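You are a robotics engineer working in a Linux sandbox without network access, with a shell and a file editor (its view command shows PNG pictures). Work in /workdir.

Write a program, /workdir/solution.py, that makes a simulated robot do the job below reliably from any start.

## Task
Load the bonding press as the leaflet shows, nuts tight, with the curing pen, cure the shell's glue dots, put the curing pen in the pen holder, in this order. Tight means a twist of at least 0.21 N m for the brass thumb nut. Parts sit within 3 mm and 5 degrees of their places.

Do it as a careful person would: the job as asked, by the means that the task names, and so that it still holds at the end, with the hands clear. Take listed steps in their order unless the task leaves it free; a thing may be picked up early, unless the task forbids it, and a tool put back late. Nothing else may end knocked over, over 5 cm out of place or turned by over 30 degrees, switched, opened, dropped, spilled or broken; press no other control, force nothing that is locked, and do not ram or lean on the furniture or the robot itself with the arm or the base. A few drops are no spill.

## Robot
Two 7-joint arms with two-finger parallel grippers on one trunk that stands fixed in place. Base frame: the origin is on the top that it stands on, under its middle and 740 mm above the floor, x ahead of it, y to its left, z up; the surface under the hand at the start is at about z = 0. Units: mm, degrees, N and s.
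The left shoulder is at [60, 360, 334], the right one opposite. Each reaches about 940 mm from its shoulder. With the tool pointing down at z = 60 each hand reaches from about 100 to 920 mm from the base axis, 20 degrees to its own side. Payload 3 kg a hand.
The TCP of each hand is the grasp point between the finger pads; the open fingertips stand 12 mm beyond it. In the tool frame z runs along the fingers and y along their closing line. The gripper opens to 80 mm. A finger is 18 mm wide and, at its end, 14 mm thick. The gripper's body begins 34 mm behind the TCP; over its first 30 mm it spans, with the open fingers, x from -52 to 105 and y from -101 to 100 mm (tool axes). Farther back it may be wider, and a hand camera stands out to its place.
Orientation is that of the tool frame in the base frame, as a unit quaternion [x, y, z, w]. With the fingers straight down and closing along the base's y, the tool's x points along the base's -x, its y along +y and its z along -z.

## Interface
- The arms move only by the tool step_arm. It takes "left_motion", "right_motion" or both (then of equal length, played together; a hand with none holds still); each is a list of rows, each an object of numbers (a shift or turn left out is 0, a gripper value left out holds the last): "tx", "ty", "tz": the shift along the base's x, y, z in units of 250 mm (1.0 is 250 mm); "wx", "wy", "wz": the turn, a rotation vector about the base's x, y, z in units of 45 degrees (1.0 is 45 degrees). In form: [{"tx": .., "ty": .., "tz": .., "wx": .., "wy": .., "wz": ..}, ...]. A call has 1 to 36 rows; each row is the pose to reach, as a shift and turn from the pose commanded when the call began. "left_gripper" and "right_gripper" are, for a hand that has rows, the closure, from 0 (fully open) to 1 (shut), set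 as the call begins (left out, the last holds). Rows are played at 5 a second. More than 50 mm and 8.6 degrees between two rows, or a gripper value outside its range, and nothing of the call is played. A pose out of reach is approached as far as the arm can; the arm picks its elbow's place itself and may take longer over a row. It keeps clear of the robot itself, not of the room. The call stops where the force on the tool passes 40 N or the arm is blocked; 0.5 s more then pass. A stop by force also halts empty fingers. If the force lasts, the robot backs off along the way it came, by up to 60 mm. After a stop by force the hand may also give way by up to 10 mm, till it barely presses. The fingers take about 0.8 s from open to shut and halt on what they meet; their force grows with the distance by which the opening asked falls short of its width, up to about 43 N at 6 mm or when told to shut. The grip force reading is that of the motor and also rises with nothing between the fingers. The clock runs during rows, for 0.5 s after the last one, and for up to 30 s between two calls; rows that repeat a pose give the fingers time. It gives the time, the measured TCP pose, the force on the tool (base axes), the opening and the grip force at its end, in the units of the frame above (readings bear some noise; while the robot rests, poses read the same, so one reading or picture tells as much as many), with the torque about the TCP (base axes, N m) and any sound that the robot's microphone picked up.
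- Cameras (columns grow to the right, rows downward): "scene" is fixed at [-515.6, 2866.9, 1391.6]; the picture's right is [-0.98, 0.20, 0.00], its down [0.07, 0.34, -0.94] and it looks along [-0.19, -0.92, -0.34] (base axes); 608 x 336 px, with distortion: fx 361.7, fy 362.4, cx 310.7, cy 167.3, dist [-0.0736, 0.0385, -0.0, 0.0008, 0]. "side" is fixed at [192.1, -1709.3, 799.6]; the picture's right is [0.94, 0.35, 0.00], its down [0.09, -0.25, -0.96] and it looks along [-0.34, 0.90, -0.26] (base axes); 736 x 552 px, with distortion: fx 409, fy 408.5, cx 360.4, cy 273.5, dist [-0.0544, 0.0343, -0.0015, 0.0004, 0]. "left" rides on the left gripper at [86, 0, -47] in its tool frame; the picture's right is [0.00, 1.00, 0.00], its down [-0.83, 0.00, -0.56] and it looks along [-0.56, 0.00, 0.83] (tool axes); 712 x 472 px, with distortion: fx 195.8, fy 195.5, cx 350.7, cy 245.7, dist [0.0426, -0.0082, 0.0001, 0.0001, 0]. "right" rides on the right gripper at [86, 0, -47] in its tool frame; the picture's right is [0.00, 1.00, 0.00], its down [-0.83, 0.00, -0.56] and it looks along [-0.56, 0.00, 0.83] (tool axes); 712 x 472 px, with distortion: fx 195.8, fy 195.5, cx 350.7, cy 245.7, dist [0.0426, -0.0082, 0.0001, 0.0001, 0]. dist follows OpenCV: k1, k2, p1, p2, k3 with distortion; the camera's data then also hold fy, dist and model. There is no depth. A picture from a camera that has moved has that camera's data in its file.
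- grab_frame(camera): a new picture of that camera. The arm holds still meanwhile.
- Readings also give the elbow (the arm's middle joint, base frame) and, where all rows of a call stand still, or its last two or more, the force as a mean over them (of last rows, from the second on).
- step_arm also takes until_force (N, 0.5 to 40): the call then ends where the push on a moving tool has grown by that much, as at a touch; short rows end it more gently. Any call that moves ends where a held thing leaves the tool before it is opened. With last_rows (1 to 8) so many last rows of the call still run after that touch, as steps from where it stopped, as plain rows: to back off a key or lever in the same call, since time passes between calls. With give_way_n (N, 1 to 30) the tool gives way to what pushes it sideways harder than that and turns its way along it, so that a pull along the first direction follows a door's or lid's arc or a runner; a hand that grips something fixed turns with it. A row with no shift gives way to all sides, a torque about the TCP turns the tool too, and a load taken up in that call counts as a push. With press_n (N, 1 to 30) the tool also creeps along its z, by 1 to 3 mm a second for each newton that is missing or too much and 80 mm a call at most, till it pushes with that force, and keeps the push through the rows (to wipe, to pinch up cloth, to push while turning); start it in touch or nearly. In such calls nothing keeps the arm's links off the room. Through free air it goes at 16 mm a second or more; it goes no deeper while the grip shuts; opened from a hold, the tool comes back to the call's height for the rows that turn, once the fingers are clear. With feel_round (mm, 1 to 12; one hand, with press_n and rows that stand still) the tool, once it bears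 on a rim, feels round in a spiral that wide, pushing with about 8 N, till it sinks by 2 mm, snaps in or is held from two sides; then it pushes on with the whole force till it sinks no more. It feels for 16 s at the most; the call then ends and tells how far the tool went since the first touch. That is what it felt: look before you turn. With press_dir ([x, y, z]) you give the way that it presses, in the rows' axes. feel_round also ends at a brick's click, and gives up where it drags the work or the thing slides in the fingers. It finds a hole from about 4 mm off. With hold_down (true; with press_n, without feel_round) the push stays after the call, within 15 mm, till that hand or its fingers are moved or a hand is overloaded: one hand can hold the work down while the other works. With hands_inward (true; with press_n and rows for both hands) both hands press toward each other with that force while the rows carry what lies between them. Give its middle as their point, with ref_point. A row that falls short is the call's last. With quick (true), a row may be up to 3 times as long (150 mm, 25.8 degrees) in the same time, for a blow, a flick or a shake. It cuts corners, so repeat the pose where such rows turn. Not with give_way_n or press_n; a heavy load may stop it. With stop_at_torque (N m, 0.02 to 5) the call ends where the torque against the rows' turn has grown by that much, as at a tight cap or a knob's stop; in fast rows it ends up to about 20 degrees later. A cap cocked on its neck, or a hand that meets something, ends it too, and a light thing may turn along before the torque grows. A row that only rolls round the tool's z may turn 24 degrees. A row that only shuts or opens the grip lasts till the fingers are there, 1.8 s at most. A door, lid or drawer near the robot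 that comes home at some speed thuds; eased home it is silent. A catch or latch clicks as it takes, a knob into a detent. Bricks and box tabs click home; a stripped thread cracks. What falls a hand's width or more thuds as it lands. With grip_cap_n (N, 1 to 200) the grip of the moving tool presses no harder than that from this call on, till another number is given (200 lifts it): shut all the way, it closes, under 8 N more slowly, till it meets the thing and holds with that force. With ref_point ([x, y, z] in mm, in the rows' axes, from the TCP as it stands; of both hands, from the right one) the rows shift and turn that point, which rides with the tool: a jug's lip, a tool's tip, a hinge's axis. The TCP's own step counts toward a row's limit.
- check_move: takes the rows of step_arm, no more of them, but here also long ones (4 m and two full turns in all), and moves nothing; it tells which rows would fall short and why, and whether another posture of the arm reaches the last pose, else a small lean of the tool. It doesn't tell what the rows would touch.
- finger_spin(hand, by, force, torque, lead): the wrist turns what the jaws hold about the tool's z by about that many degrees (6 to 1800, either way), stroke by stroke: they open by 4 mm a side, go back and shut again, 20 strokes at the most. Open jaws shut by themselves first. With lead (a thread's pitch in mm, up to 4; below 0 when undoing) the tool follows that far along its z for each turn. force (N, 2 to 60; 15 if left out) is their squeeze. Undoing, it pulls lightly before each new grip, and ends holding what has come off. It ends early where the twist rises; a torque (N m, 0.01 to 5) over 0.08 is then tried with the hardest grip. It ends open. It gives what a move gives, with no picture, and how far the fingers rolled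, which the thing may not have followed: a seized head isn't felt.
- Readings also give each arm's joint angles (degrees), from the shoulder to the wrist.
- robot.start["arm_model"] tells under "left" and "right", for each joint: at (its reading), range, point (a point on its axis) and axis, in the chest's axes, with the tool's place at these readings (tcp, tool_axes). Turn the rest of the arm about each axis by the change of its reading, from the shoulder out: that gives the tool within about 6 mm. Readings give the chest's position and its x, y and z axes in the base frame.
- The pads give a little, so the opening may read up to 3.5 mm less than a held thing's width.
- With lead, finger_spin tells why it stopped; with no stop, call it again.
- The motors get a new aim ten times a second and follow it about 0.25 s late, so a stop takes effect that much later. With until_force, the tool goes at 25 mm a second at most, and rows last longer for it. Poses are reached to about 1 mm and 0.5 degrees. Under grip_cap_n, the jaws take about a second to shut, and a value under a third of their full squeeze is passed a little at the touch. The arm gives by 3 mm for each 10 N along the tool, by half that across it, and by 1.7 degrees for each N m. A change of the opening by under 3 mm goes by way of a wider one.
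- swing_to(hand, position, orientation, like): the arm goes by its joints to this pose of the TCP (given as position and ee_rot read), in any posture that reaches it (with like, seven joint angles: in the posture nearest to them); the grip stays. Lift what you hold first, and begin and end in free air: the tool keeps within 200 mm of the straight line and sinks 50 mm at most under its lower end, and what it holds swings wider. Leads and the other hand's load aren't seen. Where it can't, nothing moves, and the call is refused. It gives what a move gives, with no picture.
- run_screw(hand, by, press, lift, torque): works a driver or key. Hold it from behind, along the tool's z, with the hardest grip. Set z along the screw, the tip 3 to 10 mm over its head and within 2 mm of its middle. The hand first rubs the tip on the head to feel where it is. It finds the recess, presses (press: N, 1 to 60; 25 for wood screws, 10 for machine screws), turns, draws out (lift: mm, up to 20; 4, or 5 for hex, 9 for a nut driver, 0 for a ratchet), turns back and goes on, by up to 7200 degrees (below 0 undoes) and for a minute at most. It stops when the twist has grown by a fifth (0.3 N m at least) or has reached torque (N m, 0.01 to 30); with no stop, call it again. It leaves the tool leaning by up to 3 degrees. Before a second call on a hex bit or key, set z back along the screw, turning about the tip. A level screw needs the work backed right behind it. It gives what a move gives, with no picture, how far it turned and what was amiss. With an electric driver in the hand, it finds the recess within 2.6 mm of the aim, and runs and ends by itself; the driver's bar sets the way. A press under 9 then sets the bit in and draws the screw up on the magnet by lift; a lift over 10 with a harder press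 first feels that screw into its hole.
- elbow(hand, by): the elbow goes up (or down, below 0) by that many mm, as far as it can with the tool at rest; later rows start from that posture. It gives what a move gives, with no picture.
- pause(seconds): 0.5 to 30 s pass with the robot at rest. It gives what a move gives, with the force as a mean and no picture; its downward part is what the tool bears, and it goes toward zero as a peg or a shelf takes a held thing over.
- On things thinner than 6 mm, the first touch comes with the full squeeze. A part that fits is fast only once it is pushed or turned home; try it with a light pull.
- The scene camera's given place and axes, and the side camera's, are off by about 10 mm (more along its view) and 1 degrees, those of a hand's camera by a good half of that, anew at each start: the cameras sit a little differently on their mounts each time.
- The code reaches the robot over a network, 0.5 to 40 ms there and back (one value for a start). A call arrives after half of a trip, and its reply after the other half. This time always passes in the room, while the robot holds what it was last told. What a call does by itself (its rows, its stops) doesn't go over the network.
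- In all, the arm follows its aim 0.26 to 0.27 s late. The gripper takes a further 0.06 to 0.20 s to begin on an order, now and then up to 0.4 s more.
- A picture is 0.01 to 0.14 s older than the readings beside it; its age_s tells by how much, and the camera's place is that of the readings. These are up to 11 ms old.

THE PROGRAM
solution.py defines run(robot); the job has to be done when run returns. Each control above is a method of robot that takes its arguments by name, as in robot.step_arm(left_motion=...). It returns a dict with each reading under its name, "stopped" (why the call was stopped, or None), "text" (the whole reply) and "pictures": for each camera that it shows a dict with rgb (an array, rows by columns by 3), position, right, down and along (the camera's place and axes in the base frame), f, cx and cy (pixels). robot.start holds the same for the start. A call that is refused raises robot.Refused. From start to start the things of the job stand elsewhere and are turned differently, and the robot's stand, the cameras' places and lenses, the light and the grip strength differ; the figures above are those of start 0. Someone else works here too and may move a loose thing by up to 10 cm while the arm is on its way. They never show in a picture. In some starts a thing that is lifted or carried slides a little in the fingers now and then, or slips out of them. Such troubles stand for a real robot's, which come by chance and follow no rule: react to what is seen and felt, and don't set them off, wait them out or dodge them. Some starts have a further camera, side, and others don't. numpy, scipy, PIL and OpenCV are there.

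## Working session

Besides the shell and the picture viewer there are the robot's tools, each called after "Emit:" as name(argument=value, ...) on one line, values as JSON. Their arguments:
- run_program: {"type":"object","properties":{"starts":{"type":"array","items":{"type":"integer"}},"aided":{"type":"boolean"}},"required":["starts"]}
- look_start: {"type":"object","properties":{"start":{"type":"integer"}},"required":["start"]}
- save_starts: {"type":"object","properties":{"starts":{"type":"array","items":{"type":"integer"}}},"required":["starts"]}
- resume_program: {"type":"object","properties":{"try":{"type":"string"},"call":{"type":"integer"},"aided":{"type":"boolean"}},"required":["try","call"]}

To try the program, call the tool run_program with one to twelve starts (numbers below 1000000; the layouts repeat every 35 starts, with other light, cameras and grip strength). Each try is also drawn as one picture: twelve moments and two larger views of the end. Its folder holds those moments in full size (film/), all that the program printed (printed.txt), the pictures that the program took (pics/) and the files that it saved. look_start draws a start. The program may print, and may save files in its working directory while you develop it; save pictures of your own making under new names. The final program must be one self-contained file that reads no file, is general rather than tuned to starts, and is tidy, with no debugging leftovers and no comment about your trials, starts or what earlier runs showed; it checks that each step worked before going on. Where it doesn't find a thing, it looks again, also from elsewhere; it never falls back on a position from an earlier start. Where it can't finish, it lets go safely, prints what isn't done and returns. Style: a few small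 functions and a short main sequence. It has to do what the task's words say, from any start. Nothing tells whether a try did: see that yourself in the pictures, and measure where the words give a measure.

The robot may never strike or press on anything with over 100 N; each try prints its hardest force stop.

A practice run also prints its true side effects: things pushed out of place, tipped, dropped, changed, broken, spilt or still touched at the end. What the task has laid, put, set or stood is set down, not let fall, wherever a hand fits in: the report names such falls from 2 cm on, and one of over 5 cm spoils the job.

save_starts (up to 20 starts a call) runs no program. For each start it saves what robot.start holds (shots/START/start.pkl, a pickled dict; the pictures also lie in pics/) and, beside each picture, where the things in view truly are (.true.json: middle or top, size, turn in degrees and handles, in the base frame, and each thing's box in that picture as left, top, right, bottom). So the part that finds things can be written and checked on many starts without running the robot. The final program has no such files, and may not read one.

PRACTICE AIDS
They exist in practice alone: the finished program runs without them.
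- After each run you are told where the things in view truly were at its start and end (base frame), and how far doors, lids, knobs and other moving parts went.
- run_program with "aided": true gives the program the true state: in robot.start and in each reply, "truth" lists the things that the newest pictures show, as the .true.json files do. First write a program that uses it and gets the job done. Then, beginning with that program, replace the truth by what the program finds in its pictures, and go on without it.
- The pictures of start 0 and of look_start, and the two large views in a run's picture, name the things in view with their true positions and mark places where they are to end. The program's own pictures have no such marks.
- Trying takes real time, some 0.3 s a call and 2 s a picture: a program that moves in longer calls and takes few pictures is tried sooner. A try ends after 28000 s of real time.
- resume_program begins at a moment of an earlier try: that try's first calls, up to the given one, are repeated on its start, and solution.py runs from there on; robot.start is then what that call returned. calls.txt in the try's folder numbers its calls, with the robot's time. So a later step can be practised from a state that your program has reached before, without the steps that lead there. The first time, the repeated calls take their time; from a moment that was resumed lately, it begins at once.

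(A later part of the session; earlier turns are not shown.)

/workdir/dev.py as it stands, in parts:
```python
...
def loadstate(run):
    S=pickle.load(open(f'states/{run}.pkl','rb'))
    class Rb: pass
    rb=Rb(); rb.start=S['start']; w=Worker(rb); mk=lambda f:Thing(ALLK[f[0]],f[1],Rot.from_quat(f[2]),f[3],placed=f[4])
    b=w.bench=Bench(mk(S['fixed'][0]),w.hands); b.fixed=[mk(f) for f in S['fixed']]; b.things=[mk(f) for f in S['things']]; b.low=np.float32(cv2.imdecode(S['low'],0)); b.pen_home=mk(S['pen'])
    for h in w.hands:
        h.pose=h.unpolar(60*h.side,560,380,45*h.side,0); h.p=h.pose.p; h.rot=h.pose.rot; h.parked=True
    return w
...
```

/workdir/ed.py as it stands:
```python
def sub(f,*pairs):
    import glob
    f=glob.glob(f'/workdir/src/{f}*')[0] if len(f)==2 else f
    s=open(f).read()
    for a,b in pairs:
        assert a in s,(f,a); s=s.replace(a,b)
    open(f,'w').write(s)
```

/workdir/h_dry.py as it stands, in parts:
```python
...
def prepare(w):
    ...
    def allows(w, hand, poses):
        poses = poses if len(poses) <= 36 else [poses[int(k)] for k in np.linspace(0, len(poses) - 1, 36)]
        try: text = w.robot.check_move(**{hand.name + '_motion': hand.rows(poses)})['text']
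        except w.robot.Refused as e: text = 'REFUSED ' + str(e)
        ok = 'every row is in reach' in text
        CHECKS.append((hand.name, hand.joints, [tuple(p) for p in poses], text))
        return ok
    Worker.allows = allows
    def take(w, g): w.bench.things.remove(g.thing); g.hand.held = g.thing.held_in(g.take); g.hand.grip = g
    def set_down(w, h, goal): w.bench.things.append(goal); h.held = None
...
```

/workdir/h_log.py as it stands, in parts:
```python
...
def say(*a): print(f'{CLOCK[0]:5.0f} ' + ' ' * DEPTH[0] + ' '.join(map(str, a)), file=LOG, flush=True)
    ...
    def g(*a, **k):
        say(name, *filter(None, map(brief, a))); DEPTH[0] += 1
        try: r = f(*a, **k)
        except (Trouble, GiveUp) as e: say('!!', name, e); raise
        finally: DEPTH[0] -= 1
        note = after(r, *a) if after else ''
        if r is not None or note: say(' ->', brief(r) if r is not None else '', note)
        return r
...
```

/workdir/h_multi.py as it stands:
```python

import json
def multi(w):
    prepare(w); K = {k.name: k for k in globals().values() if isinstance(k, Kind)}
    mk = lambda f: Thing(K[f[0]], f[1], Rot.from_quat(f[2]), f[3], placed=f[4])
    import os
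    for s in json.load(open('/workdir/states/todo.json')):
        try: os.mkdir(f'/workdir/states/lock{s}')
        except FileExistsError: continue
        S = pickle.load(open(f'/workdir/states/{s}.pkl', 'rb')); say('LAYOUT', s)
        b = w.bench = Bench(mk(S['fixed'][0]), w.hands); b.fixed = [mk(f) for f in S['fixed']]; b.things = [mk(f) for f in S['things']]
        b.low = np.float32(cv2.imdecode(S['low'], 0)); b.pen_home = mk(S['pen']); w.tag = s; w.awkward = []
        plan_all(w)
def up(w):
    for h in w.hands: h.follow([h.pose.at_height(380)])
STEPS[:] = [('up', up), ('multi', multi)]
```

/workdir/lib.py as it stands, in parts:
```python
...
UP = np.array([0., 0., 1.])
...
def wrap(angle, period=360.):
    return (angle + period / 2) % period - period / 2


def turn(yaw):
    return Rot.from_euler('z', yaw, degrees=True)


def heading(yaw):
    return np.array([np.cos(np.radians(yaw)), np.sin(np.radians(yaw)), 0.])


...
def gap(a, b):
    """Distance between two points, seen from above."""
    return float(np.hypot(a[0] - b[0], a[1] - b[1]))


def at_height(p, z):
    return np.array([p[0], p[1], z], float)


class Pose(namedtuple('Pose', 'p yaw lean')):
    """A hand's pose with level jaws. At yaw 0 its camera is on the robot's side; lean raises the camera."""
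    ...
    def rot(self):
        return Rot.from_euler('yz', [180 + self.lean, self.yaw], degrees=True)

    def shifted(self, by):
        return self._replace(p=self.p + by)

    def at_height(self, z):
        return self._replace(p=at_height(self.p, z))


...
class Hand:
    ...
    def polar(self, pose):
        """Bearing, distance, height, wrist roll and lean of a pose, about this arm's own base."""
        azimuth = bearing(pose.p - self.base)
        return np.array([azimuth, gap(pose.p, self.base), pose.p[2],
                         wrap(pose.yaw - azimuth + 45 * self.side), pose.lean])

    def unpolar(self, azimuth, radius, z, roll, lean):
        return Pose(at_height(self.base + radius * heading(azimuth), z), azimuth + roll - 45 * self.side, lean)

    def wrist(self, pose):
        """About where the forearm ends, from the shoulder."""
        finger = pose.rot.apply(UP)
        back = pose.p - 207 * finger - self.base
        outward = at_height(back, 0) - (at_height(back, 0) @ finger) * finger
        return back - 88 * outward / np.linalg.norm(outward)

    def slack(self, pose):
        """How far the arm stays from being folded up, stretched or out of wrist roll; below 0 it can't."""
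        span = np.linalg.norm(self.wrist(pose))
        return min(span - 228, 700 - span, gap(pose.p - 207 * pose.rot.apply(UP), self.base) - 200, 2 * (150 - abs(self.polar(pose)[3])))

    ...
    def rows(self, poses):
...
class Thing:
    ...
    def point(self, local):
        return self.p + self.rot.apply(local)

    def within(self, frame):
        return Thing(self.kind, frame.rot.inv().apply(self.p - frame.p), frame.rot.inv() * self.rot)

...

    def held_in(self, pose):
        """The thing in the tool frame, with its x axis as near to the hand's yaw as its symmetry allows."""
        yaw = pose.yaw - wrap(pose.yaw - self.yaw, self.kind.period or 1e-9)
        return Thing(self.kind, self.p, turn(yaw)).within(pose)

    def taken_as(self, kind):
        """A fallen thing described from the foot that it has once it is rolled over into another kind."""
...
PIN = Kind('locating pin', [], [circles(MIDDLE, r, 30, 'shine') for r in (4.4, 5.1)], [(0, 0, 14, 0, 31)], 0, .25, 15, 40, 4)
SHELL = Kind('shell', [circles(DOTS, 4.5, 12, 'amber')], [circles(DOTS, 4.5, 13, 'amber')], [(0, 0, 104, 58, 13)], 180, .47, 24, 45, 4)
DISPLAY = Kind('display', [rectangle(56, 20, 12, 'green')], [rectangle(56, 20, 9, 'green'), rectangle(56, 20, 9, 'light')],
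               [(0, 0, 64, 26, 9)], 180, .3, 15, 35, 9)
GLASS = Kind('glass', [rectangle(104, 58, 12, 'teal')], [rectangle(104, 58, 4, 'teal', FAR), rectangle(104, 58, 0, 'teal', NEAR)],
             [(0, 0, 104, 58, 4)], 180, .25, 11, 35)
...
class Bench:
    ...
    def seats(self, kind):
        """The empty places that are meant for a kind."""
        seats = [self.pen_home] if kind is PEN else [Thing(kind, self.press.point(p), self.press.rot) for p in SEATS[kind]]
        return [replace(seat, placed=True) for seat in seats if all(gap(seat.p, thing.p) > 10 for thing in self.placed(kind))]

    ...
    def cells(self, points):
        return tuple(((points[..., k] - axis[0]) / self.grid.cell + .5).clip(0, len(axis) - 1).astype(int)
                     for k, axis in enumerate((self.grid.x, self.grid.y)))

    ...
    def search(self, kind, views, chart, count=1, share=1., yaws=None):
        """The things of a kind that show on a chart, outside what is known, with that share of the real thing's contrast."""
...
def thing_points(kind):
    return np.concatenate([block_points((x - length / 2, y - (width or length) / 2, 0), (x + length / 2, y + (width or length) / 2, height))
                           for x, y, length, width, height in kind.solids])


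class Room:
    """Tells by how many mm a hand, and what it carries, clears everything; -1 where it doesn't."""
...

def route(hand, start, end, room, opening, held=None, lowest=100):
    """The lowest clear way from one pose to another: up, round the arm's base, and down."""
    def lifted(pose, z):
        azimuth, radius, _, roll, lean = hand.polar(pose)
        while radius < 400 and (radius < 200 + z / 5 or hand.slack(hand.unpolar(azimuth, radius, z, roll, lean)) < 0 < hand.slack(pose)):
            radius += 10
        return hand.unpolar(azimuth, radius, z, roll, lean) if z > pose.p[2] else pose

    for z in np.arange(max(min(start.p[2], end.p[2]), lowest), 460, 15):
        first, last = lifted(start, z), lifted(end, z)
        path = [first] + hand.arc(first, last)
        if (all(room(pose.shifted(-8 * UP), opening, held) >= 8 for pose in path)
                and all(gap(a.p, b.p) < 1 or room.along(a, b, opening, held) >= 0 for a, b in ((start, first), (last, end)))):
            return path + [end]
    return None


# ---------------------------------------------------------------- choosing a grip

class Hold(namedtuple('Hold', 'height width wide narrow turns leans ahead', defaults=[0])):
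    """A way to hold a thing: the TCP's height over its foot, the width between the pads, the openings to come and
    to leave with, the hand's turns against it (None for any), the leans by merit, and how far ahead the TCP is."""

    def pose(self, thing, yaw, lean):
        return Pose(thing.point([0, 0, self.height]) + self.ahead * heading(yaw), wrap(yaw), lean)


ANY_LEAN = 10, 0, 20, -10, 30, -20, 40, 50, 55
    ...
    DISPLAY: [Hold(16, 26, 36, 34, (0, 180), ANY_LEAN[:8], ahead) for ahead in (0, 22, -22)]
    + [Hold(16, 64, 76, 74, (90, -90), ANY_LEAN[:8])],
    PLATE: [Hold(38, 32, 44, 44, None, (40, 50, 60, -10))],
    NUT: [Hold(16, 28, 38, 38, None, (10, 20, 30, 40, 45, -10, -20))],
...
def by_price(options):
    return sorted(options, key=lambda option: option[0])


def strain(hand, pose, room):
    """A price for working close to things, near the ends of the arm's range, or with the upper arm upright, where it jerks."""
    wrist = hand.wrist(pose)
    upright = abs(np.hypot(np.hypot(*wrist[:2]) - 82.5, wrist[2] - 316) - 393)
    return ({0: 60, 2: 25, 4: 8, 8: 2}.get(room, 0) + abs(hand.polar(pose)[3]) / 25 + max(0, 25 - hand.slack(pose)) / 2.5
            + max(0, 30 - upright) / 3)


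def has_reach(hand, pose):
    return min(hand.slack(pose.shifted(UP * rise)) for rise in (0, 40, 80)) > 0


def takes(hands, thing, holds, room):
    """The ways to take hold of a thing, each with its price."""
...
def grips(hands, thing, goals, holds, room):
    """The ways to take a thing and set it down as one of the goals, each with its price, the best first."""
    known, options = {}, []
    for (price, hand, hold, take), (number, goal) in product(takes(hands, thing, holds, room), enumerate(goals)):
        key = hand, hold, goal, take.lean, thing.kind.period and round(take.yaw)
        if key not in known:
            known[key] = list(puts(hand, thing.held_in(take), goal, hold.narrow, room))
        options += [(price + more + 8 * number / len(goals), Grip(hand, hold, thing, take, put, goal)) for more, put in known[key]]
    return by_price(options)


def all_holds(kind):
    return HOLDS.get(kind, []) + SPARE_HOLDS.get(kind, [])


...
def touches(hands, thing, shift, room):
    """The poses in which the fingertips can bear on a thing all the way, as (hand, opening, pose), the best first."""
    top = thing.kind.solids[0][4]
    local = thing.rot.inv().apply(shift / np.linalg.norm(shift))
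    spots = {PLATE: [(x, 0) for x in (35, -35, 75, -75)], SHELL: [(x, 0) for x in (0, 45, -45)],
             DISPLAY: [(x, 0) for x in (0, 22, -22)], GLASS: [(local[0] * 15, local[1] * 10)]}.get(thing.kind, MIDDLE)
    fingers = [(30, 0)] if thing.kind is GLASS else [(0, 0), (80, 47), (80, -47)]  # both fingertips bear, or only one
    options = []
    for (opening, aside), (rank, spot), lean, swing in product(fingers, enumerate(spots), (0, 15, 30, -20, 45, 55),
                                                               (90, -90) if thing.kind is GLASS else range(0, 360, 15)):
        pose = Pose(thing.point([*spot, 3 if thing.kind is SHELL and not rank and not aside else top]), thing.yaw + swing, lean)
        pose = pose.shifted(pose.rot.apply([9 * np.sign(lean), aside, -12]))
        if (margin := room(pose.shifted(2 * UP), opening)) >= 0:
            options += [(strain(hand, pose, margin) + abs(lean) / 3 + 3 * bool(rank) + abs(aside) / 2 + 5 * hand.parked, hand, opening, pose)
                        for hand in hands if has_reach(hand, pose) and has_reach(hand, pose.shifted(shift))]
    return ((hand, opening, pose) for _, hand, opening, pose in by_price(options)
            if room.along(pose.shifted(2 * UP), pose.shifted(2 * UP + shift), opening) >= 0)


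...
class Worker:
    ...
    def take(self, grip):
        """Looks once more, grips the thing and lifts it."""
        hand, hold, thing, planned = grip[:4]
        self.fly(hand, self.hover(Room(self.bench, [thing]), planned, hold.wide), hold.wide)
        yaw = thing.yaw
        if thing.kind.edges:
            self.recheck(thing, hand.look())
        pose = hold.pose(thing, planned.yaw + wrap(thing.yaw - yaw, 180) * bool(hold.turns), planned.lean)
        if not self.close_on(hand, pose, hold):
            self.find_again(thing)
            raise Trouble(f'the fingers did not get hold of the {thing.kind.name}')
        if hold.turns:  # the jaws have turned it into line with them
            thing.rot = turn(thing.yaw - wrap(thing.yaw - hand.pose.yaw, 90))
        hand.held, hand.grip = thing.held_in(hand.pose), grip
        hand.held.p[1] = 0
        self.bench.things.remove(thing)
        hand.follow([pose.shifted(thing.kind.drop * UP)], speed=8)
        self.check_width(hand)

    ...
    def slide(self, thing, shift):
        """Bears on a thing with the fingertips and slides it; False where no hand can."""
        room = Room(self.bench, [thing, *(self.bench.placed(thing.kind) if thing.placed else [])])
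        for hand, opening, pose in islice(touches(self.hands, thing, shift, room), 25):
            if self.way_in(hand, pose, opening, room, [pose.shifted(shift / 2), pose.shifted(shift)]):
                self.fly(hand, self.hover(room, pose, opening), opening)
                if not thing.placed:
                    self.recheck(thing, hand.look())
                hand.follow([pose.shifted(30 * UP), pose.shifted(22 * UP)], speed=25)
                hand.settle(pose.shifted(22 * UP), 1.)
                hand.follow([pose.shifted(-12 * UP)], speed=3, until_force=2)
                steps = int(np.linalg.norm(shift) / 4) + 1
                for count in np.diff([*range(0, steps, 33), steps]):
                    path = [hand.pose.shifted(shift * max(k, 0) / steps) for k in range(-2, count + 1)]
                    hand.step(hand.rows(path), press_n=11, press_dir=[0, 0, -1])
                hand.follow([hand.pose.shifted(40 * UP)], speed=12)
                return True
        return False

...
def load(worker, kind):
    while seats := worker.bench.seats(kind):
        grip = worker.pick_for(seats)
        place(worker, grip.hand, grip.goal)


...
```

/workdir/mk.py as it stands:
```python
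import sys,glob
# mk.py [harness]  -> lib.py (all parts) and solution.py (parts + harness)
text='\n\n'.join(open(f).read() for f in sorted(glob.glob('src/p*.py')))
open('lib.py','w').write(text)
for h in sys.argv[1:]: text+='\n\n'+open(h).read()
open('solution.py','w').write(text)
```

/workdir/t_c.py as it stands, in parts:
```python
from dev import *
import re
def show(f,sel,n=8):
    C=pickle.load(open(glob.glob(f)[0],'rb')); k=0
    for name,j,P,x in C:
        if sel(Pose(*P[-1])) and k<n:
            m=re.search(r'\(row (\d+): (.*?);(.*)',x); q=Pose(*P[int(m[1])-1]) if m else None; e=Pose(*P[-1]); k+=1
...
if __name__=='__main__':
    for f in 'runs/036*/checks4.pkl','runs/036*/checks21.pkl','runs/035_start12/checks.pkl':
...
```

View /workdir/v/a.png

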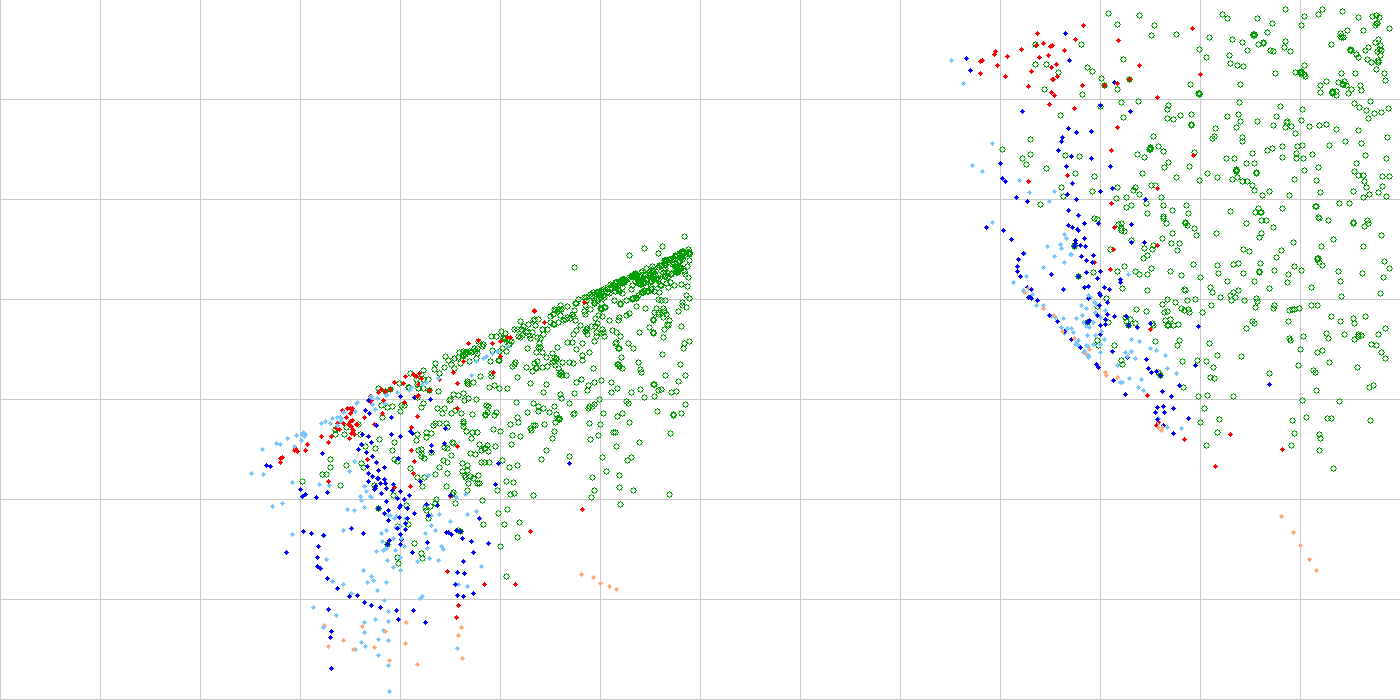

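```bash
cd /workdir && python - <<'E'
from ed import sub
sub('p1',("""    def arc(self, start, end):""","""    def elbow_room(self, pose):
        \"\"\"How far the wrist stays from crowding the other arm's base, and the forearm from crowding the trunk.\"\"\"
        forearm = at_height(self.wrist(pose), 0)
        nearest = self.base + forearm * np.clip(-self.base @ forearm / (forearm @ forearm), 0, 1)
        return min(gap(pose.p - 207 * pose.rot.apply(UP), self.base * [1, -1, 1]) - 230, 1.5 * (gap(nearest, (0, 0)) - 105))

    def arc(self, start, end):"""))
sub('p4',("+ max(0, 30 - upright) / 3)","+ max(0, 30 - upright) / 3 + max(0, -hand.elbow_room(pose)) / 2)"),
("for rise in (0, 40, 80)) > 0","for rise in (0, 40, 80)) > 0 and hand.elbow_room(pose) > -85"))
E
./todo 4 21
```

```text
(no output)
```

Emit:
run_program(starts=[32,33], aided=true)

```text
start 32: the program ran to its end; ended at 68 s after 42 calls; force stops 0; side effects: none; picture: runs/042_start32/film.png
truly, at the start (base frame, mm): locating pin middle [376.0, 51.0, 16.0], turned -106.0 degrees; locating pin middle [484.0, 122.0, 16.0], turned 7.0 degrees; locating pin middle [211.0, -161.0, 16.0], turned 114.0 degrees; grey cover shell middle [93.0, 132.0, 7.0], turned -142.0 degrees; green display middle [430.0, -240.0, 5.0], turned -27.0 degrees; cover glass middle [524.0, 35.0, 2.0], turned -95.0 degrees; black pressure plate middle [249.0, -527.0, 23.0], turned 64.0 degrees; brass thumb nut middle [403.0, -480.0, 7.0], turned -24.0 degrees; brass thumb nut middle [412.0, -337.0, 7.0], turned -20.0 degrees; curing pen middle [390.0, -620.0, 67.0], turned -90.0 degrees; pen holder top [390.0, -620.0, 6.0], turned -90.0 degrees; leaflet middle [621.0, -279.0, 133.0],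 turned -85.0 degrees
truly, at the end (base frame, mm): locating pin middle [376.0, 51.0, 16.0], turned -106.0 degrees; locating pin middle [484.0, 122.0, 16.0], turned 7.0 degrees; grey cover shell middle [93.0, 132.0, 7.0], turned -142.0 degrees; green display middle [430.0, -240.0, 5.0], turned -27.0 degrees; cover glass middle [524.0, 35.0, 2.0], turned -95.0 degrees; black pressure plate middle [249.0, -527.0, 23.0], turned 64.0 degrees; brass thumb nut middle [403.0, -480.0, 7.0], turned -24.0 degrees; brass thumb nut middle [412.0, -337.0, 7.0], turned -20.0 degrees; curing pen middle [390.0, -620.0, 67.0], turned -90.0 degrees; pen holder top [390.0, -620.0, 6.0], turned -90.0 degrees
4 no:display FAIL <display [  8.6 240.1   0. ] y61.5 s0.70 m0.00> 36 50s

start 33: the program ran to its end; ended at 103 s after 84 calls; force stops 0; side effects: none; picture: runs/042_start33/film.png
truly, at the start (base frame, mm): locating pin middle [344.0, 437.0, 16.0], turned 80.0 degrees; locating pin middle [306.0, 577.0, 16.0], turned 34.0 degrees; locating pin middle [440.0, 444.0, 16.0], turned 123.0 degrees; grey cover shell middle [410.0, 343.0, 7.0], turned -136.0 degrees; green display middle [462.0, 626.0, 5.0], turned 179.0 degrees; cover glass middle [455.0, 530.0, 16.0], turned -90.0 degrees; black pressure plate middle [228.0, 9.0, 23.0], turned 172.0 degrees; brass thumb nut middle [388.0, -6.0, 7.0], turned 17.0 degrees; brass thumb nut middle [402.0, 165.0, 7.0], turned 30.0 degrees; curing pen middle [390.0, -120.0, 67.0], turned -90.0 degrees; pen holder top [390.0, -120.0, 6.0], turned -90.0 degrees; leaflet middle [631.0, 310.0, 133.0], turned -80.0 degrees
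truly, at the end (base frame, mm): locating pin middle [344.0, 437.0, 16.0], turned 80.0 degrees; locating pin middle [306.0, 577.0, 16.0], turned 34.0 degrees; locating pin middle [440.0, 444.0, 16.0], turned 123.0 degrees; grey cover shell middle [410.0, 343.0, 7.0], turned -136.0 degrees; green display middle [462.0, 626.0, 5.0], turned 179.0 degrees; cover glass middle [455.0, 530.0, 16.0], turned -90.0 degrees; black pressure plate middle [228.0, 9.0, 23.0], turned 172.0 degrees; brass thumb nut middle [388.0, -6.0, 7.0], turned 17.0 degrees; brass thumb nut middle [402.0, 165.0, 7.0], turned 30.0 degrees; curing pen middle [390.0, -120.0, 67.0], turned -90.0 degrees; pen holder top [390.0, -120.0, 6.0], turned -90.0 degrees; green valve middle [385.0, -820.0, 24.0], turned -90.0 degrees; blue valve middle [385.0, -875.0, 24.0], turned -90.0 degrees; yellow valve middle [385.0, -930.0, 24.0], turned -90.0 degrees; throttle plate middle [290.0, -820.0, 6.0], turned -90.0 degrees; throttle plate middle [290.0, -875.0, 6.0], turned -90.0 degrees
21 out:shell no:display FAIL <display [168.4 240.8   0. ] y156.7 s0.57 m0.00> slide:glass70 out:glass out:nut 78 84s
```

```bash
cd /workdir && python -u - <<'E'
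from t_c import *
print(4); show('runs/042*/checks4.pkl',lambda q:gap(q.p,(9,240))<230 and q.p[2]<60,26)
print(21); show('runs/042*/checks21.pkl',lambda q:gap(q.p,(168,241))<220 and q.p[2]<60,26)
E
grep -h "slide" runs/042*/log.txt | head | cut -c1-150
```

```text
4
   r [ 99. 240.  16.] 151 -20 36/36 [ 99. 240.  16.] 151 -20 the arm would meet the robot's body grees; no clear posture reaches the last pose f
   r [ 88. 221.  16.] -119 10 34/36 [ 82. 210. 400.] -119 10 the arm would meet the other arm grees; no clear posture reaches the last pose f
   r [ 99. 240.  16.] 151 -10 34/36 [109. 234. 115.] 151 -10 the arm would meet the robot's body grees; no clear posture reaches the last pose f
   r [ -7. 182.  16.] 151 -20 34/36 [ -7. 182. 356.] 151 -20 the arm would meet the other arm grees; no clear posture reaches the last pose f
   r [ 24. 182.  16.] 61 10 34/36 [ 24. 182. 311.] 61 10 the arm would meet the other arm grees; another posture of the arm reaches the l
21
   r [348. 241.  16.] 157 0 ok
   l [339. 232.  16.] -23 10 ok
   r [302. 239.  21.] -98 0 33/36 [142. 239. 391.] -98 0 the arm would meet the other arm grees; another posture of the arm reaches the l
   r [176. 270.  16.] 157 0 36/36 [176. 270.  16.] 157 0 the arm would meet the robot's body grees; no clear posture reaches the last pose f
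   r [176. 270.  16.] 157 0 36/36 [176. 270.  16.] 157 0 the arm would meet the robot's body grees; no clear posture reaches the last pose f
   r [156. 279.  16.] 157 -10 36/36 [156. 279.  16.] 157 -10 the arm would meet the robot's body grees; no clear posture reaches the last pose f
   r [161. 270.  16.] 157 -10 36/36 [161. 270.  16.] 157 -10 the arm would meet the robot's body grees; no clear posture reaches the last pose f
   r [140. 279.  16.] 157 -20 36/36 [140. 279.  16.] 157 -20 the arm would meet the robot's body grees; no clear posture reaches the last pose f
   r [153. 267.  16.] 157 -10 36/36 [153. 267.  16.] 157 -10 the arm would meet the robot's body grees; no clear posture reaches the last pose f
   r [133. 276.  16.] 157 -20 36/36 [133. 276.  16.] 157 -20 the arm would meet the robot's body grees; no clear posture reaches the last pose f
   r [174. 258.  16.] 157 0 36/36 [174. 258.  16.] 157 0 the arm would meet the robot's body grees; no clear posture reaches the last pose f
   r [148. 280.  16.] 157 -20 36/36 [148. 280.  16.] 157 -20 the arm would meet the robot's body grees; no clear posture reaches the last pose f
   r [168. 271.  16.] 157 -10 36/36 [168. 271.  16.] 157 -10 the arm would meet the robot's body grees; no clear posture reaches the last pose f
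   r [148. 280.  16.] 157 -10 36/36 [148. 280.  16.] 157 -10 the arm would meet the robot's body grees; no clear posture reaches the last pose f
   r [163. 276.  16.] 157 -10 36/36 [163. 276.  16.] 157 -10 the arm would meet the robot's body grees; no clear posture reaches the last pose f
   r [174. 265.  16.] 157 0 36/36 [174. 265.  16.] 157 0 the arm would meet the robot's body grees; no clear posture reaches the last pose f
   r [288. 241.  16.] -113 -10 ok
   r [298. 241.  21.] -98 0 34/36 [168. 241.  51.] -98 0 the arm would meet the other arm egrees; another posture of the arm reaches the 
   r [272. 239.  21.] -98 0 33/36 [142. 239. 391.] -98 0 the arm would meet the other arm grees; another posture of the arm reaches the l
   r [258. 241.  16.] -113 -20 ok
   r [268. 241.  21.] -98 0 34/36 [168. 241.  51.] -98 0 the arm would meet the other arm egrees; another posture of the arm reaches the 
   r [242. 239.  21.] -98 0 33/36 [142. 239. 391.] -98 0 the arm would meet the other arm grees; another posture of the arm reaches the l
   r [295. 243.  21.] -98 0 34/36 [195. 243.  51.] -98 0 the arm would meet the robot's body grees; another posture of the arm reaches the l
   r [228. 241.  16.] -113 -20 34/36 [238. 263. 112.] -113 -20 the arm would meet the robot's body rees; no clear posture reaches the last pose fr
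   r [228. 241.  16.] -113 -10 36/36 [228. 241.  16.] -113 -10 the arm would meet the robot's body grees; no clear posture reaches the last pose f
   r [169. 271.  16.] 157 -10 36/36 [169. 271.  16.] 157 -10 the arm would meet the robot's body grees; no clear posture reaches the last pose f
   16  slide <display [168.4 240.8   0. ] y156.7 s0.57 m0.00> [190.   0.   0.]
   16  slide <display [168.4 240.8   0. ] y156.7 s0.57 m0.00> [160.   0.   0.]
   16  slide <display [168.4 240.8   0. ] y156.7 s0.57 m0.00> [130.   0.   0.]
   16  slide <display [168.4 240.8   0. ] y156.7 s0.57 m0.00> [100.   0.   0.]
   16  slide <glass [325.3 421.2   1.1] y79.8 t0.6 s0.42 m0.00> [35.  60.6  0. ]
   16 out:shell no:display FAIL <display [168.4 240.8   0. ] y156.7 s0.57 m0.00> slide:glass70 out:glass out:nut
```

```bash
cd /workdir && cat > t_touch.py <<'E'
from t_c import *
def opts(w,thing,room):
    top=9; out=[]
    for (opening,aside),x,lean,swing in product([(0,0),(80,47),(80,-47),(40,27),(40,-27)],(0,25,-25),(0,10,20,30,38,46,55,-10,-20),np.arange(0,360,7.5)):
        pose=Pose(thing.point([x,0,top]),thing.yaw+swing,lean); pose=pose.shifted(pose.rot.apply([9*np.sign(lean),aside,-12]))
        hs=[h for h in w.hands if has_reach(h,pose)]
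        if hs and (m:=room(pose.shifted(2*UP),opening))>=0: out+=[(strain(h,pose,m),h,opening,pose,x,m) for h in hs]
    return by_price(out)
E
python -u - <<'E'
from t_touch import *
for L in 21,4:
    w=loadstate(L); b=w.bench; t=[t for t in b.things if t.kind is DISPLAY][0]; b.things=[x for x in b.things if x.kind not in (PIN,SHELL)]+b.seats(PIN)+b.seats(SHELL); room=Room(b,[t]); O=opts(w,t,room); print(L,len(O),Counter(o[1].name for o in O))
    for n in 'left','right':
      for p,h,op,pose,x,m in [o for o in O if o[1].name==n][:14]:
        best=[]
        for a in range(0,360,15):
            l=0
            while l<200 and room(pose.shifted(2*UP+(l+10)*heading(a)),op)>=0 and has_reach(h,pose.shifted((l+10)*heading(a))): l+=10
            if l>=50: best.append(f'{a}:{l}')
        print('  ',round(p),n[0],op,x,m,pose.p.round(),round(wrap(pose.yaw)),pose.lean,'sl',round(h.slack(pose)),'er',round(h.elbow_room(pose)),*best[:9])
E
```

```text
21 89 Counter({'right': 89})
   19 r 80 25 12 [ 99. 243.  23.] 104 -20 sl 223 er -36 195:70
   24 r 80 25 4 [100. 237.  23.] 112 -20 sl 226 er -30 195:50
   27 r 0 25 4 [145. 255.  23.] 89 -20 sl 210 er -35 195:100
   28 r 40 25 4 [152. 277.  23.] 157 -20 sl 145 er -38 60:60 75:120
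   30 r 80 25 4 [160. 296.  23.] 157 -20 sl 126 er -41 75:50
   31 r 40 25 4 [149. 278.  23.] 164 -20 sl 138 er -43 60:70 75:140
   33 r 80 0 12 [121. 242.  22.] 97 -10 sl 201 er -63 180:80 195:80 210:90
   34 r 40 0 8 [141. 248.  22.] 89 -10 sl 194 er -61 195:100
   35 r 80 -25 4 [144. 238.  22.] 89 -10 sl 203 er -51 180:100 195:50
   37 r 80 25 8 [ 99. 240.  22.] 112 -10 sl 203 er -67 195:70 210:70 225:80 240:70 255:50
   40 r 80 0 2 [121. 240.  23.] 97 -20 sl 226 er -27 165:50 180:80 195:80
   43 r 0 25 4 [139. 253.  22.] 164 -10 sl 163 er -67 60:100
   43 r 80 25 2 [166. 293.  23.] 149 -20 sl 135 er -34 90:50
   43 r 40 25 2 [118. 248.  23.] 104 -20 sl 217 er -34 195:90 210:60 225:50
4 57 Counter({'right': 50, 'left': 7})
   25 l 40 -25 2 [ -0. 191.  23.] -164 55 sl 61 er 225 180:200
   26 l 80 0 2 [ 17. 194.  23.] -164 55 sl 48 er 219 180:200
   26 l 80 -25 2 [ -7. 171.  23.] -179 55 sl 56 er 263 165:60 180:130
   26 l 80 -25 2 [-13. 172.  23.] 174 55 sl 47 er 289 180:120 195:200
   30 l 80 0 2 [-25. 207.  23.] -51 55 sl 39 er 116
   61 l 40 -25 0 [ -4. 191.  23.] -171 55 sl 54 er 256 180:200 195:150
   61 l 80 -25 0 [  2. 171.  24.] -171 46 sl 28 er 212
   14 r 80 -25 8 [ -5. 171.  24.] -179 46 sl 193 er -21 0:60 15:60 165:60 180:130 345:50
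   19 r 80 -25 4 [-11. 172.  24.] 174 46 sl 173 er -20 0:70 180:120 195:60 345:70
   21 r 80 -25 8 [ -6. 171.  24.] -6 46 sl 4 er -10
   24 r 80 -25 12 [ -2. 171.  24.] 1 38 sl 20 er -33 165:50 180:80 195:60
   24 r 80 -25 12 [ -8. 171.  24.] -6 38 sl 3 er -20 15:60
   26 r 80 -25 2 [-13. 172.  23.] 174 55 sl 152 er 6 0:90 180:120 195:200 345:90
   27 r 80 -25 2 [ -7. 171.  23.] -179 55 sl 176 er 5 0:90 15:60 165:60 180:130 345:50
   28 r 80 -25 8 [ -2. 171.  24.] -179 38 sl 207 er -48 165:60 180:130
   28 r 80 -25 12 [ -4. 171.  24.] 1 30 sl 19 er -40 0:60 15:50 165:50 180:50 195:50
   28 r 80 -25 4 [  0. 171.  24.] 1 46 sl 20 er -25 165:50 180:90 195:60
   32 r 80 -25 4 [ -9. 171.  24.] 174 38 sl 190 er -45 180:120 195:50
   32 r 80 -25 12 [-10. 172.  24.] -6 30 sl 3 er -35 0:50 15:60 345:50
   33 r 40 -25 2 [ -0. 191.  23.] -164 55 sl 190 er -12 180:200
   35 r 80 -25 8 [ -7. 171.  23.] -179 -20 sl 221 er -63 0:80 15:50
```

```bash
cd /workdir && python - <<'E'
from ed import sub
sub('p1',("""self.base * [1, -1, 1]) - 230, 1.5 * (gap(nearest, (0, 0)) - 105))""","""self.base * [1, -1, 1]) - 230,
                   1.5 * (gap(nearest, (np.clip(nearest[0], -96, 0), 0)) - 105))"""))
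E
cat > h_brute.py <<'E'
def plan_all(w):
    b = w.bench; t = [t for t in b.things if t.kind is DISPLAY][0]
    b.things = [x for x in b.things if x.kind not in (PIN, SHELL)] + b.seats(PIN) + b.seats(SHELL); room = Room(b, [t])
    def ask(hand, poses):
        text = w.robot.check_move(**{hand.name + '_motion': hand.rows(poses)})['text']
        m = re.search(r'\(row (\d+): (.*?);', text)
        return (len(poses), '') if 'every row' in text else (int(m[1]) - 1, m[2][15:]) if m else (0, text[:80])
    def lead(hand, pose):
        via = hand.unpolar(-30 * hand.side, 420, 200, hand.polar(pose)[3], pose.lean)
        a = hand.arc(hand.pose, via); c = hand.arc(via, pose.shifted(60 * UP))
        return a[::max(1, len(a) // 5)][:6] + [via] + c[::max(1, len(c) // 6)][:8] + [pose.shifted(60 * UP), pose]
    out = []
    for (opening, aside), x, lean, swing in product([(0, 0), (80, 47), (80, -47), (40, 27), (40, -27)], (0, 25, -25), (0, 10, 20, 30, 38, 46, 55, -10, -20), np.arange(0, 360, 7.5)):
        pose = Pose(t.point([x, 0, 9]), t.yaw + swing, lean); pose = pose.shifted(pose.rot.apply([9 * np.sign(lean), aside, -12]))
        hs = [h for h in w.hands if h.slack(pose) > -15 and h.elbow_room(pose) > -130]
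        if hs and (m := room(pose.shifted(2 * UP), opening)) >= 0: out += [(h, opening, pose, x, m) for h in hs]
    say('touches', len(out)); R = []
    for h, op, pose, x, m in out:
        P = lead(h, pose); n, why = ask(h, P); ext = {}
        if n == len(P):
            for a in range(0, 360, 15):
                l = 0
                while l < 200 and room(pose.shifted(2 * UP + (l + 10) * heading(a)), op) >= 0: l += 10
                if l >= 40: ext[a] = 10 * (ask(h, P + [pose.shifted(k * heading(a)) for k in range(10, l + 1, 10)][:36 - len(P)])[0] - len(P))
        R.append((h.name, op, tuple(pose), x, m, n - len(P), why, ext, h.slack(pose), h.elbow_room(pose)))
    G = []
    for px, py in product(range(-90, 320, 20), range(100, 300, 20)):
        q = Thing(DISPLAY, np.array([px, py, 0.]), t.rot)
        if room.maps[1][b.cells(q.point(thing_points(DISPLAY)))].any(): continue
        ok = None
        for price, h, hold, pose in by_price(takes(w.hands, q, all_holds(DISPLAY), room))[:5]:
            P = lead(h, pose)
            if ask(h, P)[0] == len(P): ok = (h.name, price, tuple(pose)); break
        G.append((px, py, ok))
    pickle.dump((R, G), open(f'brute{w.tag}.pkl', 'wb'))
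E
./todo 4 21; python mk.py h_log.py h_dry.py h_brute.py h_multi.py
```

```text
(no output)
```

Emit:
run_program(starts=[32,33], aided=true)

```text
start 32: the program ran to its end; ended at 62 s after 320 calls; force stops 0; side effects: none; picture: runs/043_start32/film.png
truly, at the start (base frame, mm): locating pin middle [376.0, 51.0, 16.0], turned -106.0 degrees; locating pin middle [484.0, 122.0, 16.0], turned 7.0 degrees; locating pin middle [211.0, -161.0, 16.0], turned 114.0 degrees; grey cover shell middle [93.0, 132.0, 7.0], turned -142.0 degrees; green display middle [430.0, -240.0, 5.0], turned -27.0 degrees; cover glass middle [524.0, 35.0, 2.0], turned -95.0 degrees; black pressure plate middle [249.0, -527.0, 23.0], turned 64.0 degrees; brass thumb nut middle [403.0, -480.0, 7.0], turned -24.0 degrees; brass thumb nut middle [412.0, -337.0, 7.0], turned -20.0 degrees; curing pen middle [390.0, -620.0, 67.0], turned -90.0 degrees; pen holder top [390.0, -620.0, 6.0], turned -90.0 degrees; leaflet middle [621.0, -279.0, 133.0], turned -85.0 degrees
truly, at the end (base frame, mm): locating pin middle [376.0, 51.0, 16.0], turned -106.0 degrees; locating pin middle [484.0, 122.0, 16.0], turned 7.0 degrees; grey cover shell middle [93.0, 132.0, 7.0], turned -142.0 degrees; green display middle [430.0, -240.0, 5.0], turned -27.0 degrees; cover glass middle [524.0, 35.0, 2.0], turned -95.0 degrees; black pressure plate middle [249.0, -527.0, 23.0], turned 64.0 degrees; brass thumb nut middle [403.0, -480.0, 7.0], turned -24.0 degrees; brass thumb nut middle [412.0, -337.0, 7.0], turned -20.0 degrees; curing pen middle [390.0, -620.0, 67.0], turned -90.0 degrees; pen holder top [390.0, -620.0, 6.0], turned -90.0 degrees

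start 33: the program ran to its end; ended at 69 s after 352 calls; force stops 0; side effects: none; picture: runs/043_start33/film.png
truly, at the start (base frame, mm): locating pin middle [344.0, 437.0, 16.0], turned 80.0 degrees; locating pin middle [306.0, 577.0, 16.0], turned 34.0 degrees; locating pin middle [440.0, 444.0, 16.0], turned 123.0 degrees; grey cover shell middle [410.0, 343.0, 7.0], turned -136.0 degrees; green display middle [462.0, 626.0, 5.0], turned 179.0 degrees; cover glass middle [455.0, 530.0, 16.0], turned -90.0 degrees; black pressure plate middle [228.0, 9.0, 23.0], turned 172.0 degrees; brass thumb nut middle [388.0, -6.0, 7.0], turned 17.0 degrees; brass thumb nut middle [402.0, 165.0, 7.0], turned 30.0 degrees; curing pen middle [390.0, -120.0, 67.0], turned -90.0 degrees; pen holder top [390.0, -120.0, 6.0], turned -90.0 degrees; leaflet middle [631.0, 310.0, 133.0], turned -80.0 degrees
truly, at the end (base frame, mm): locating pin middle [344.0, 437.0, 16.0], turned 80.0 degrees; locating pin middle [306.0, 577.0, 16.0], turned 34.0 degrees; locating pin middle [440.0, 444.0, 16.0], turned 123.0 degrees; grey cover shell middle [410.0, 343.0, 7.0], turned -136.0 degrees; green display middle [462.0, 626.0, 5.0], turned 179.0 degrees; cover glass middle [455.0, 530.0, 16.0], turned -90.0 degrees; black pressure plate middle [228.0, 9.0, 23.0], turned 172.0 degrees; brass thumb nut middle [388.0, -6.0, 7.0], turned 17.0 degrees; brass thumb nut middle [402.0, 165.0, 7.0], turned 30.0 degrees; curing pen middle [390.0, -120.0, 67.0], turned -90.0 degrees; pen holder top [390.0, -120.0, 6.0], turned -90.0 degrees; green valve middle [385.0, -820.0, 24.0], turned -90.0 degrees; blue valve middle [385.0, -875.0, 24.0], turned -90.0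 degrees; yellow valve middle [385.0, -930.0, 24.0], turned -90.0 degrees; throttle plate middle [290.0, -820.0, 6.0], turned -90.0 degrees; throttle plate middle [290.0, -875.0, 6.0], turned -90.0 degrees
```

```bash
cd /workdir && python -u - <<'E'
from t_c import *
for L in 21,4:
    R,G=pickle.load(open(glob.glob(f'runs/043*/brute{L}.pkl')[0],'rb')); print(L,len(R),Counter((r[0][0],min(-r[5],3),r[6][:20]) for r in R).most_common(8))
    ok=[r for r in R if r[5]==0]
    for r in sorted(ok,key=lambda r:-max(list(r[7].values())+[0]))[:22]:
        print('  ',r[0][0],r[1],r[3],r[4],r[2][0].round(),round(wrap(r[2][1])),r[2][2],'sl',round(r[8]),'er',round(r[9]),*[f'{a}:{l}' for a,l in r[7].items() if l>=40])
    D={(x,y):o for x,y,o in G}
    for y in range(280,99,-20): print(y,''.join(' ' if (x,y) not in D else '.' if not D[x,y] else D[x,y][0][0] for x in range(-90,320,20)))
E
```

```text
21 124 [(('r', 2, "eet the robot's body"), 58), (('r', 2, 'eet the other arm'), 16), (('r', 3, "eet the robot's body"), 14), (('r', 1, "eet the robot's body"), 13), (('r', 3, 'eet the other arm'), 12), (('r', 0, ''), 11)]
   r 0 -25 2 [191. 231.  21.] -83 0 sl -9 er -46 30:200 45:40
   r 40 0 2 [195. 244.  21.] -83 0 sl -9 er -52 0:180 15:190 30:40
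   r 80 0 2 [215. 240.  21.] -91 0 sl 2 er -34 0:160 15:170 30:40 45:40
   r 80 0 2 [215. 246.  21.] -83 0 sl -12 er -38 0:160 15:170 30:40 45:40 345:60
   r 40 -25 0 [219. 227.  22.] -83 -10 sl -14 er -47 15:170 30:170 45:60 60:40
   r 80 -25 2 [237. 220.  23.] -98 -20 sl 13 er -30 0:140 15:140 30:160 45:50 60:40 75:40 345:60
   r 80 -25 4 [238. 226.  23.] -91 -20 sl -2 er -40 0:140 15:150 30:150 45:60 60:40 75:40 345:70
   r 80 25 2 [127. 208.  21.] -23 0 sl -3 er -64 240:70 255:80 270:50
   r 0 -25 2 [191. 231.  21.] -91 0 sl 6 er -46 30:60
   r 80 -25 0 [236. 248.  22.] 119 10 sl 121 er -52 45:50 60:40
   r 80 -25 4 [144. 238.  22.] 89 -10 sl 203 er -51
280             .      .r
260            ....    .r
240 .          ......rrrl
220 ........r...       rl
200 ........r..          
180 ...r....r..          
160 ......r.r..          
140 .......rrrr          
120 .......r...          
100 ......rr...          
4 175 [(('r', 2, "eet the robot's body"), 50), (('r', 2, 'eet the other arm'), 35), (('r', 3, "eet the robot's body"), 27), (('l', 3, "eet the robot's body"), 17), (('r', 1, "eet the robot's body"), 12), (('l', 2, "eet the robot's body"), 11), (('r', 0, ''), 11), (('l', 0, ''), 5)]
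   r 40 -25 12 [ 24. 220.  23.] 84 -20 sl 191 er -111 0:80 180:50 195:40 330:40 345:50
   r 80 -25 12 [ 44. 218.  23.] 84 -20 sl 195 er -91 0:60 180:70 195:50 345:40
   r 40 -25 12 [ 23. 223.  23.] 91 -20 sl 206 er -104 0:70 345:70
   l 80 0 4 [-26. 209.  24.] -51 46 sl 4 er 127 0:60
   r 80 -25 12 [ 44. 214.  22.] 76 -10 sl 180 er -91 180:60 195:40 345:40
   r 80 -25 4 [ 43. 211.  23.] 76 -20 sl 180 er -99 0:40 15:40 165:60 180:40
   r 40 -25 12 [ 24. 218.  22.] 76 -10 sl 176 er -110 270:40 330:40 345:60
   r 40 -25 8 [ 24. 216.  23.] 76 -20 sl 176 er -119 0:60 165:40 345:40
   l 40 -25 4 [-23. 199.  24.] -51 46 sl 12 er 117 15:50
   r 40 -25 12 [ 24. 215.  22.] 69 -10 sl 161 er -115 180:50
   l 40 -25 2 [-20. 197.  24.] -44 46 sl 5 er 144 165:40
   r 40 -25 4 [ 24. 211.  22.] 61 -10 sl 146 er -120 180:40
   r 80 -25 2 [ 35. 191.  22.] 46 -10 sl 118 er -117
   r 40 -25 4 [ 23. 213.  23.] 69 -20 sl 161 er -128
   l 0 -25 4 [ -2. 216.  24.] -59 46 sl 7 er 121
   l 80 0 2 [-25. 207.  23.] -51 55 sl 39 er 116
280                 .rrr 
260           .     .rrr 
240           .     rrrrr
220 ...........    rrrrrr
200 ............   rrrrrr
180 ...........       rrr
160 ..........        rrl
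140 ..........        rll
120 .........         rrr
100 .........         rrr
```

```bash
cd /workdir && python - <<'E'
from ed import sub
sub('p1',("2 * (150 - abs(self.polar(pose)[3])))","2 * (156 - abs(self.polar(pose)[3])))"))
sub('p3',("""    def held_in(self, pose):
        \"\"\"The thing in the tool frame, with its x axis as near to the hand's yaw as its symmetry allows.\"\"\"
        yaw = pose.yaw - wrap(pose.yaw - self.yaw, self.kind.period or 1e-9)
        return Thing(self.kind, self.p, turn(yaw)).within(pose)

""",""))
sub('p4',
("""def route(hand, start, end, room, opening, held=None, lowest=100):
    \"\"\"The lowest clear way""","""def hop(hand, start, end, room, opening, held, lowest):
    \"\"\"The lowest clear way"""),
("""            return path + [end]
    return None
""","""            return path + [end]
    return None


def route(hand, start, end, room, opening, held=None, lowest=100):
    \"\"\"A clear way from one pose to another. A long way to or from the other arm's base passes a point in front, to stay low there.\"\"\"
    rest = room, opening, held, lowest
    near, far = sorted((start, end), key=hand.elbow_room)
    if hand.elbow_room(near) < 0 < hand.side * hand.polar(far)[0] + 20:
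        via = hand.unpolar(-35 * hand.side, 370, 200, *hand.polar(near)[3:])
        if all(legs := [hop(hand, start, via, *rest), hop(hand, via, end, *rest)]):
            return legs[0] + legs[1]
    return hop(hand, start, end, *rest)
"""),
("""    def pose(self, thing, yaw, lean):
        return Pose(thing.point([0, 0, self.height]) + self.ahead * heading(yaw), wrap(yaw), lean)
""","""    def skew(self, thing, yaw):
        \"\"\"By how much the jaws turn a thing into line with them.\"\"\"
        return wrap(yaw - thing.yaw, 90) if self.turns else 0

    def pose(self, thing, yaw, lean):
        return Pose(thing.point([0, 0, self.height]) + self.ahead * heading(yaw - self.skew(thing, yaw)), wrap(yaw), lean)

    def load(self, thing, pose):
        \"\"\"The gripped thing in the tool frame, with its x axis as near to the hand's yaw as its symmetry allows.\"\"\"
        skew = self.skew(thing, pose.yaw)
        yaw = pose.yaw - wrap(pose.yaw - thing.yaw - skew, thing.kind.period or 1e-9)
        held = Thing(thing.kind, pose.p + turn(skew).apply(thing.p - pose.p), turn(yaw)).within(pose)
        return replace(held, p=held.p * [1, 0, 1])
"""),
("""    + [Hold(16, 64, 76, 74, (90, -90), ANY_LEAN[:8])],""","""    + [Hold(16, 64, 76, 74, (90, -90), ANY_LEAN[:8])]
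    + [Hold(16, 26, 56, 34, (20, -20, 38, -38, 160, -160, 142, -142), ANY_LEAN[:8], ahead) for ahead in (0, 18, -18)],"""),
("thing.held_in(take)","hold.load(thing, take)"),
("key = hand, hold, goal, take.lean, thing.kind.period and round(take.yaw)","key = hand, hold, goal, take.lean, thing.kind.period and round(take.yaw - hold.skew(thing, take.yaw))"),
(" and hand.elbow_room(pose) > -85",""),
("(0, 15, 30, -20, 45, 55),\n                                                               (90, -90) if thing.kind is GLASS else range(0, 360, 15)):",
 "(0, 10, -10, 20, -20, 30, 45, 55),\n                                                               (90, -90) if thing.kind is GLASS else np.arange(0, 360, 7.5)):"),
("DISPLAY: [(x, 0) for x in (0, 22, -22)]","DISPLAY: [(x, 0) for x in (0, 24, -24)]"),
("else [(0, 0), (80, 47), (80, -47)]","else [(0, 0), (40, 27), (40, -27), (80, 47), (80, -47)]"))
sub('p5',("thing.held_in(take)","hold.load(thing, take)"),
("""        if hold.turns:  # the jaws have turned it into line with them
            thing.rot = turn(thing.yaw - wrap(thing.yaw - hand.pose.yaw, 90))
        hand.held, hand.grip = thing.held_in(hand.pose), grip
        hand.held.p[1] = 0
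""","""        hand.held, hand.grip = hold.load(thing, hand.pose), grip
"""),
("islice(touches(self.hands, thing, shift, room), 25)","islice(touches(self.hands, thing, shift, room), 30)"))
sub('h_dry.py',("g.thing.held_in(g.take)","g.hold.load(g.thing, g.take)"))
E
./todo 4 21
```

```text
(no output)
```

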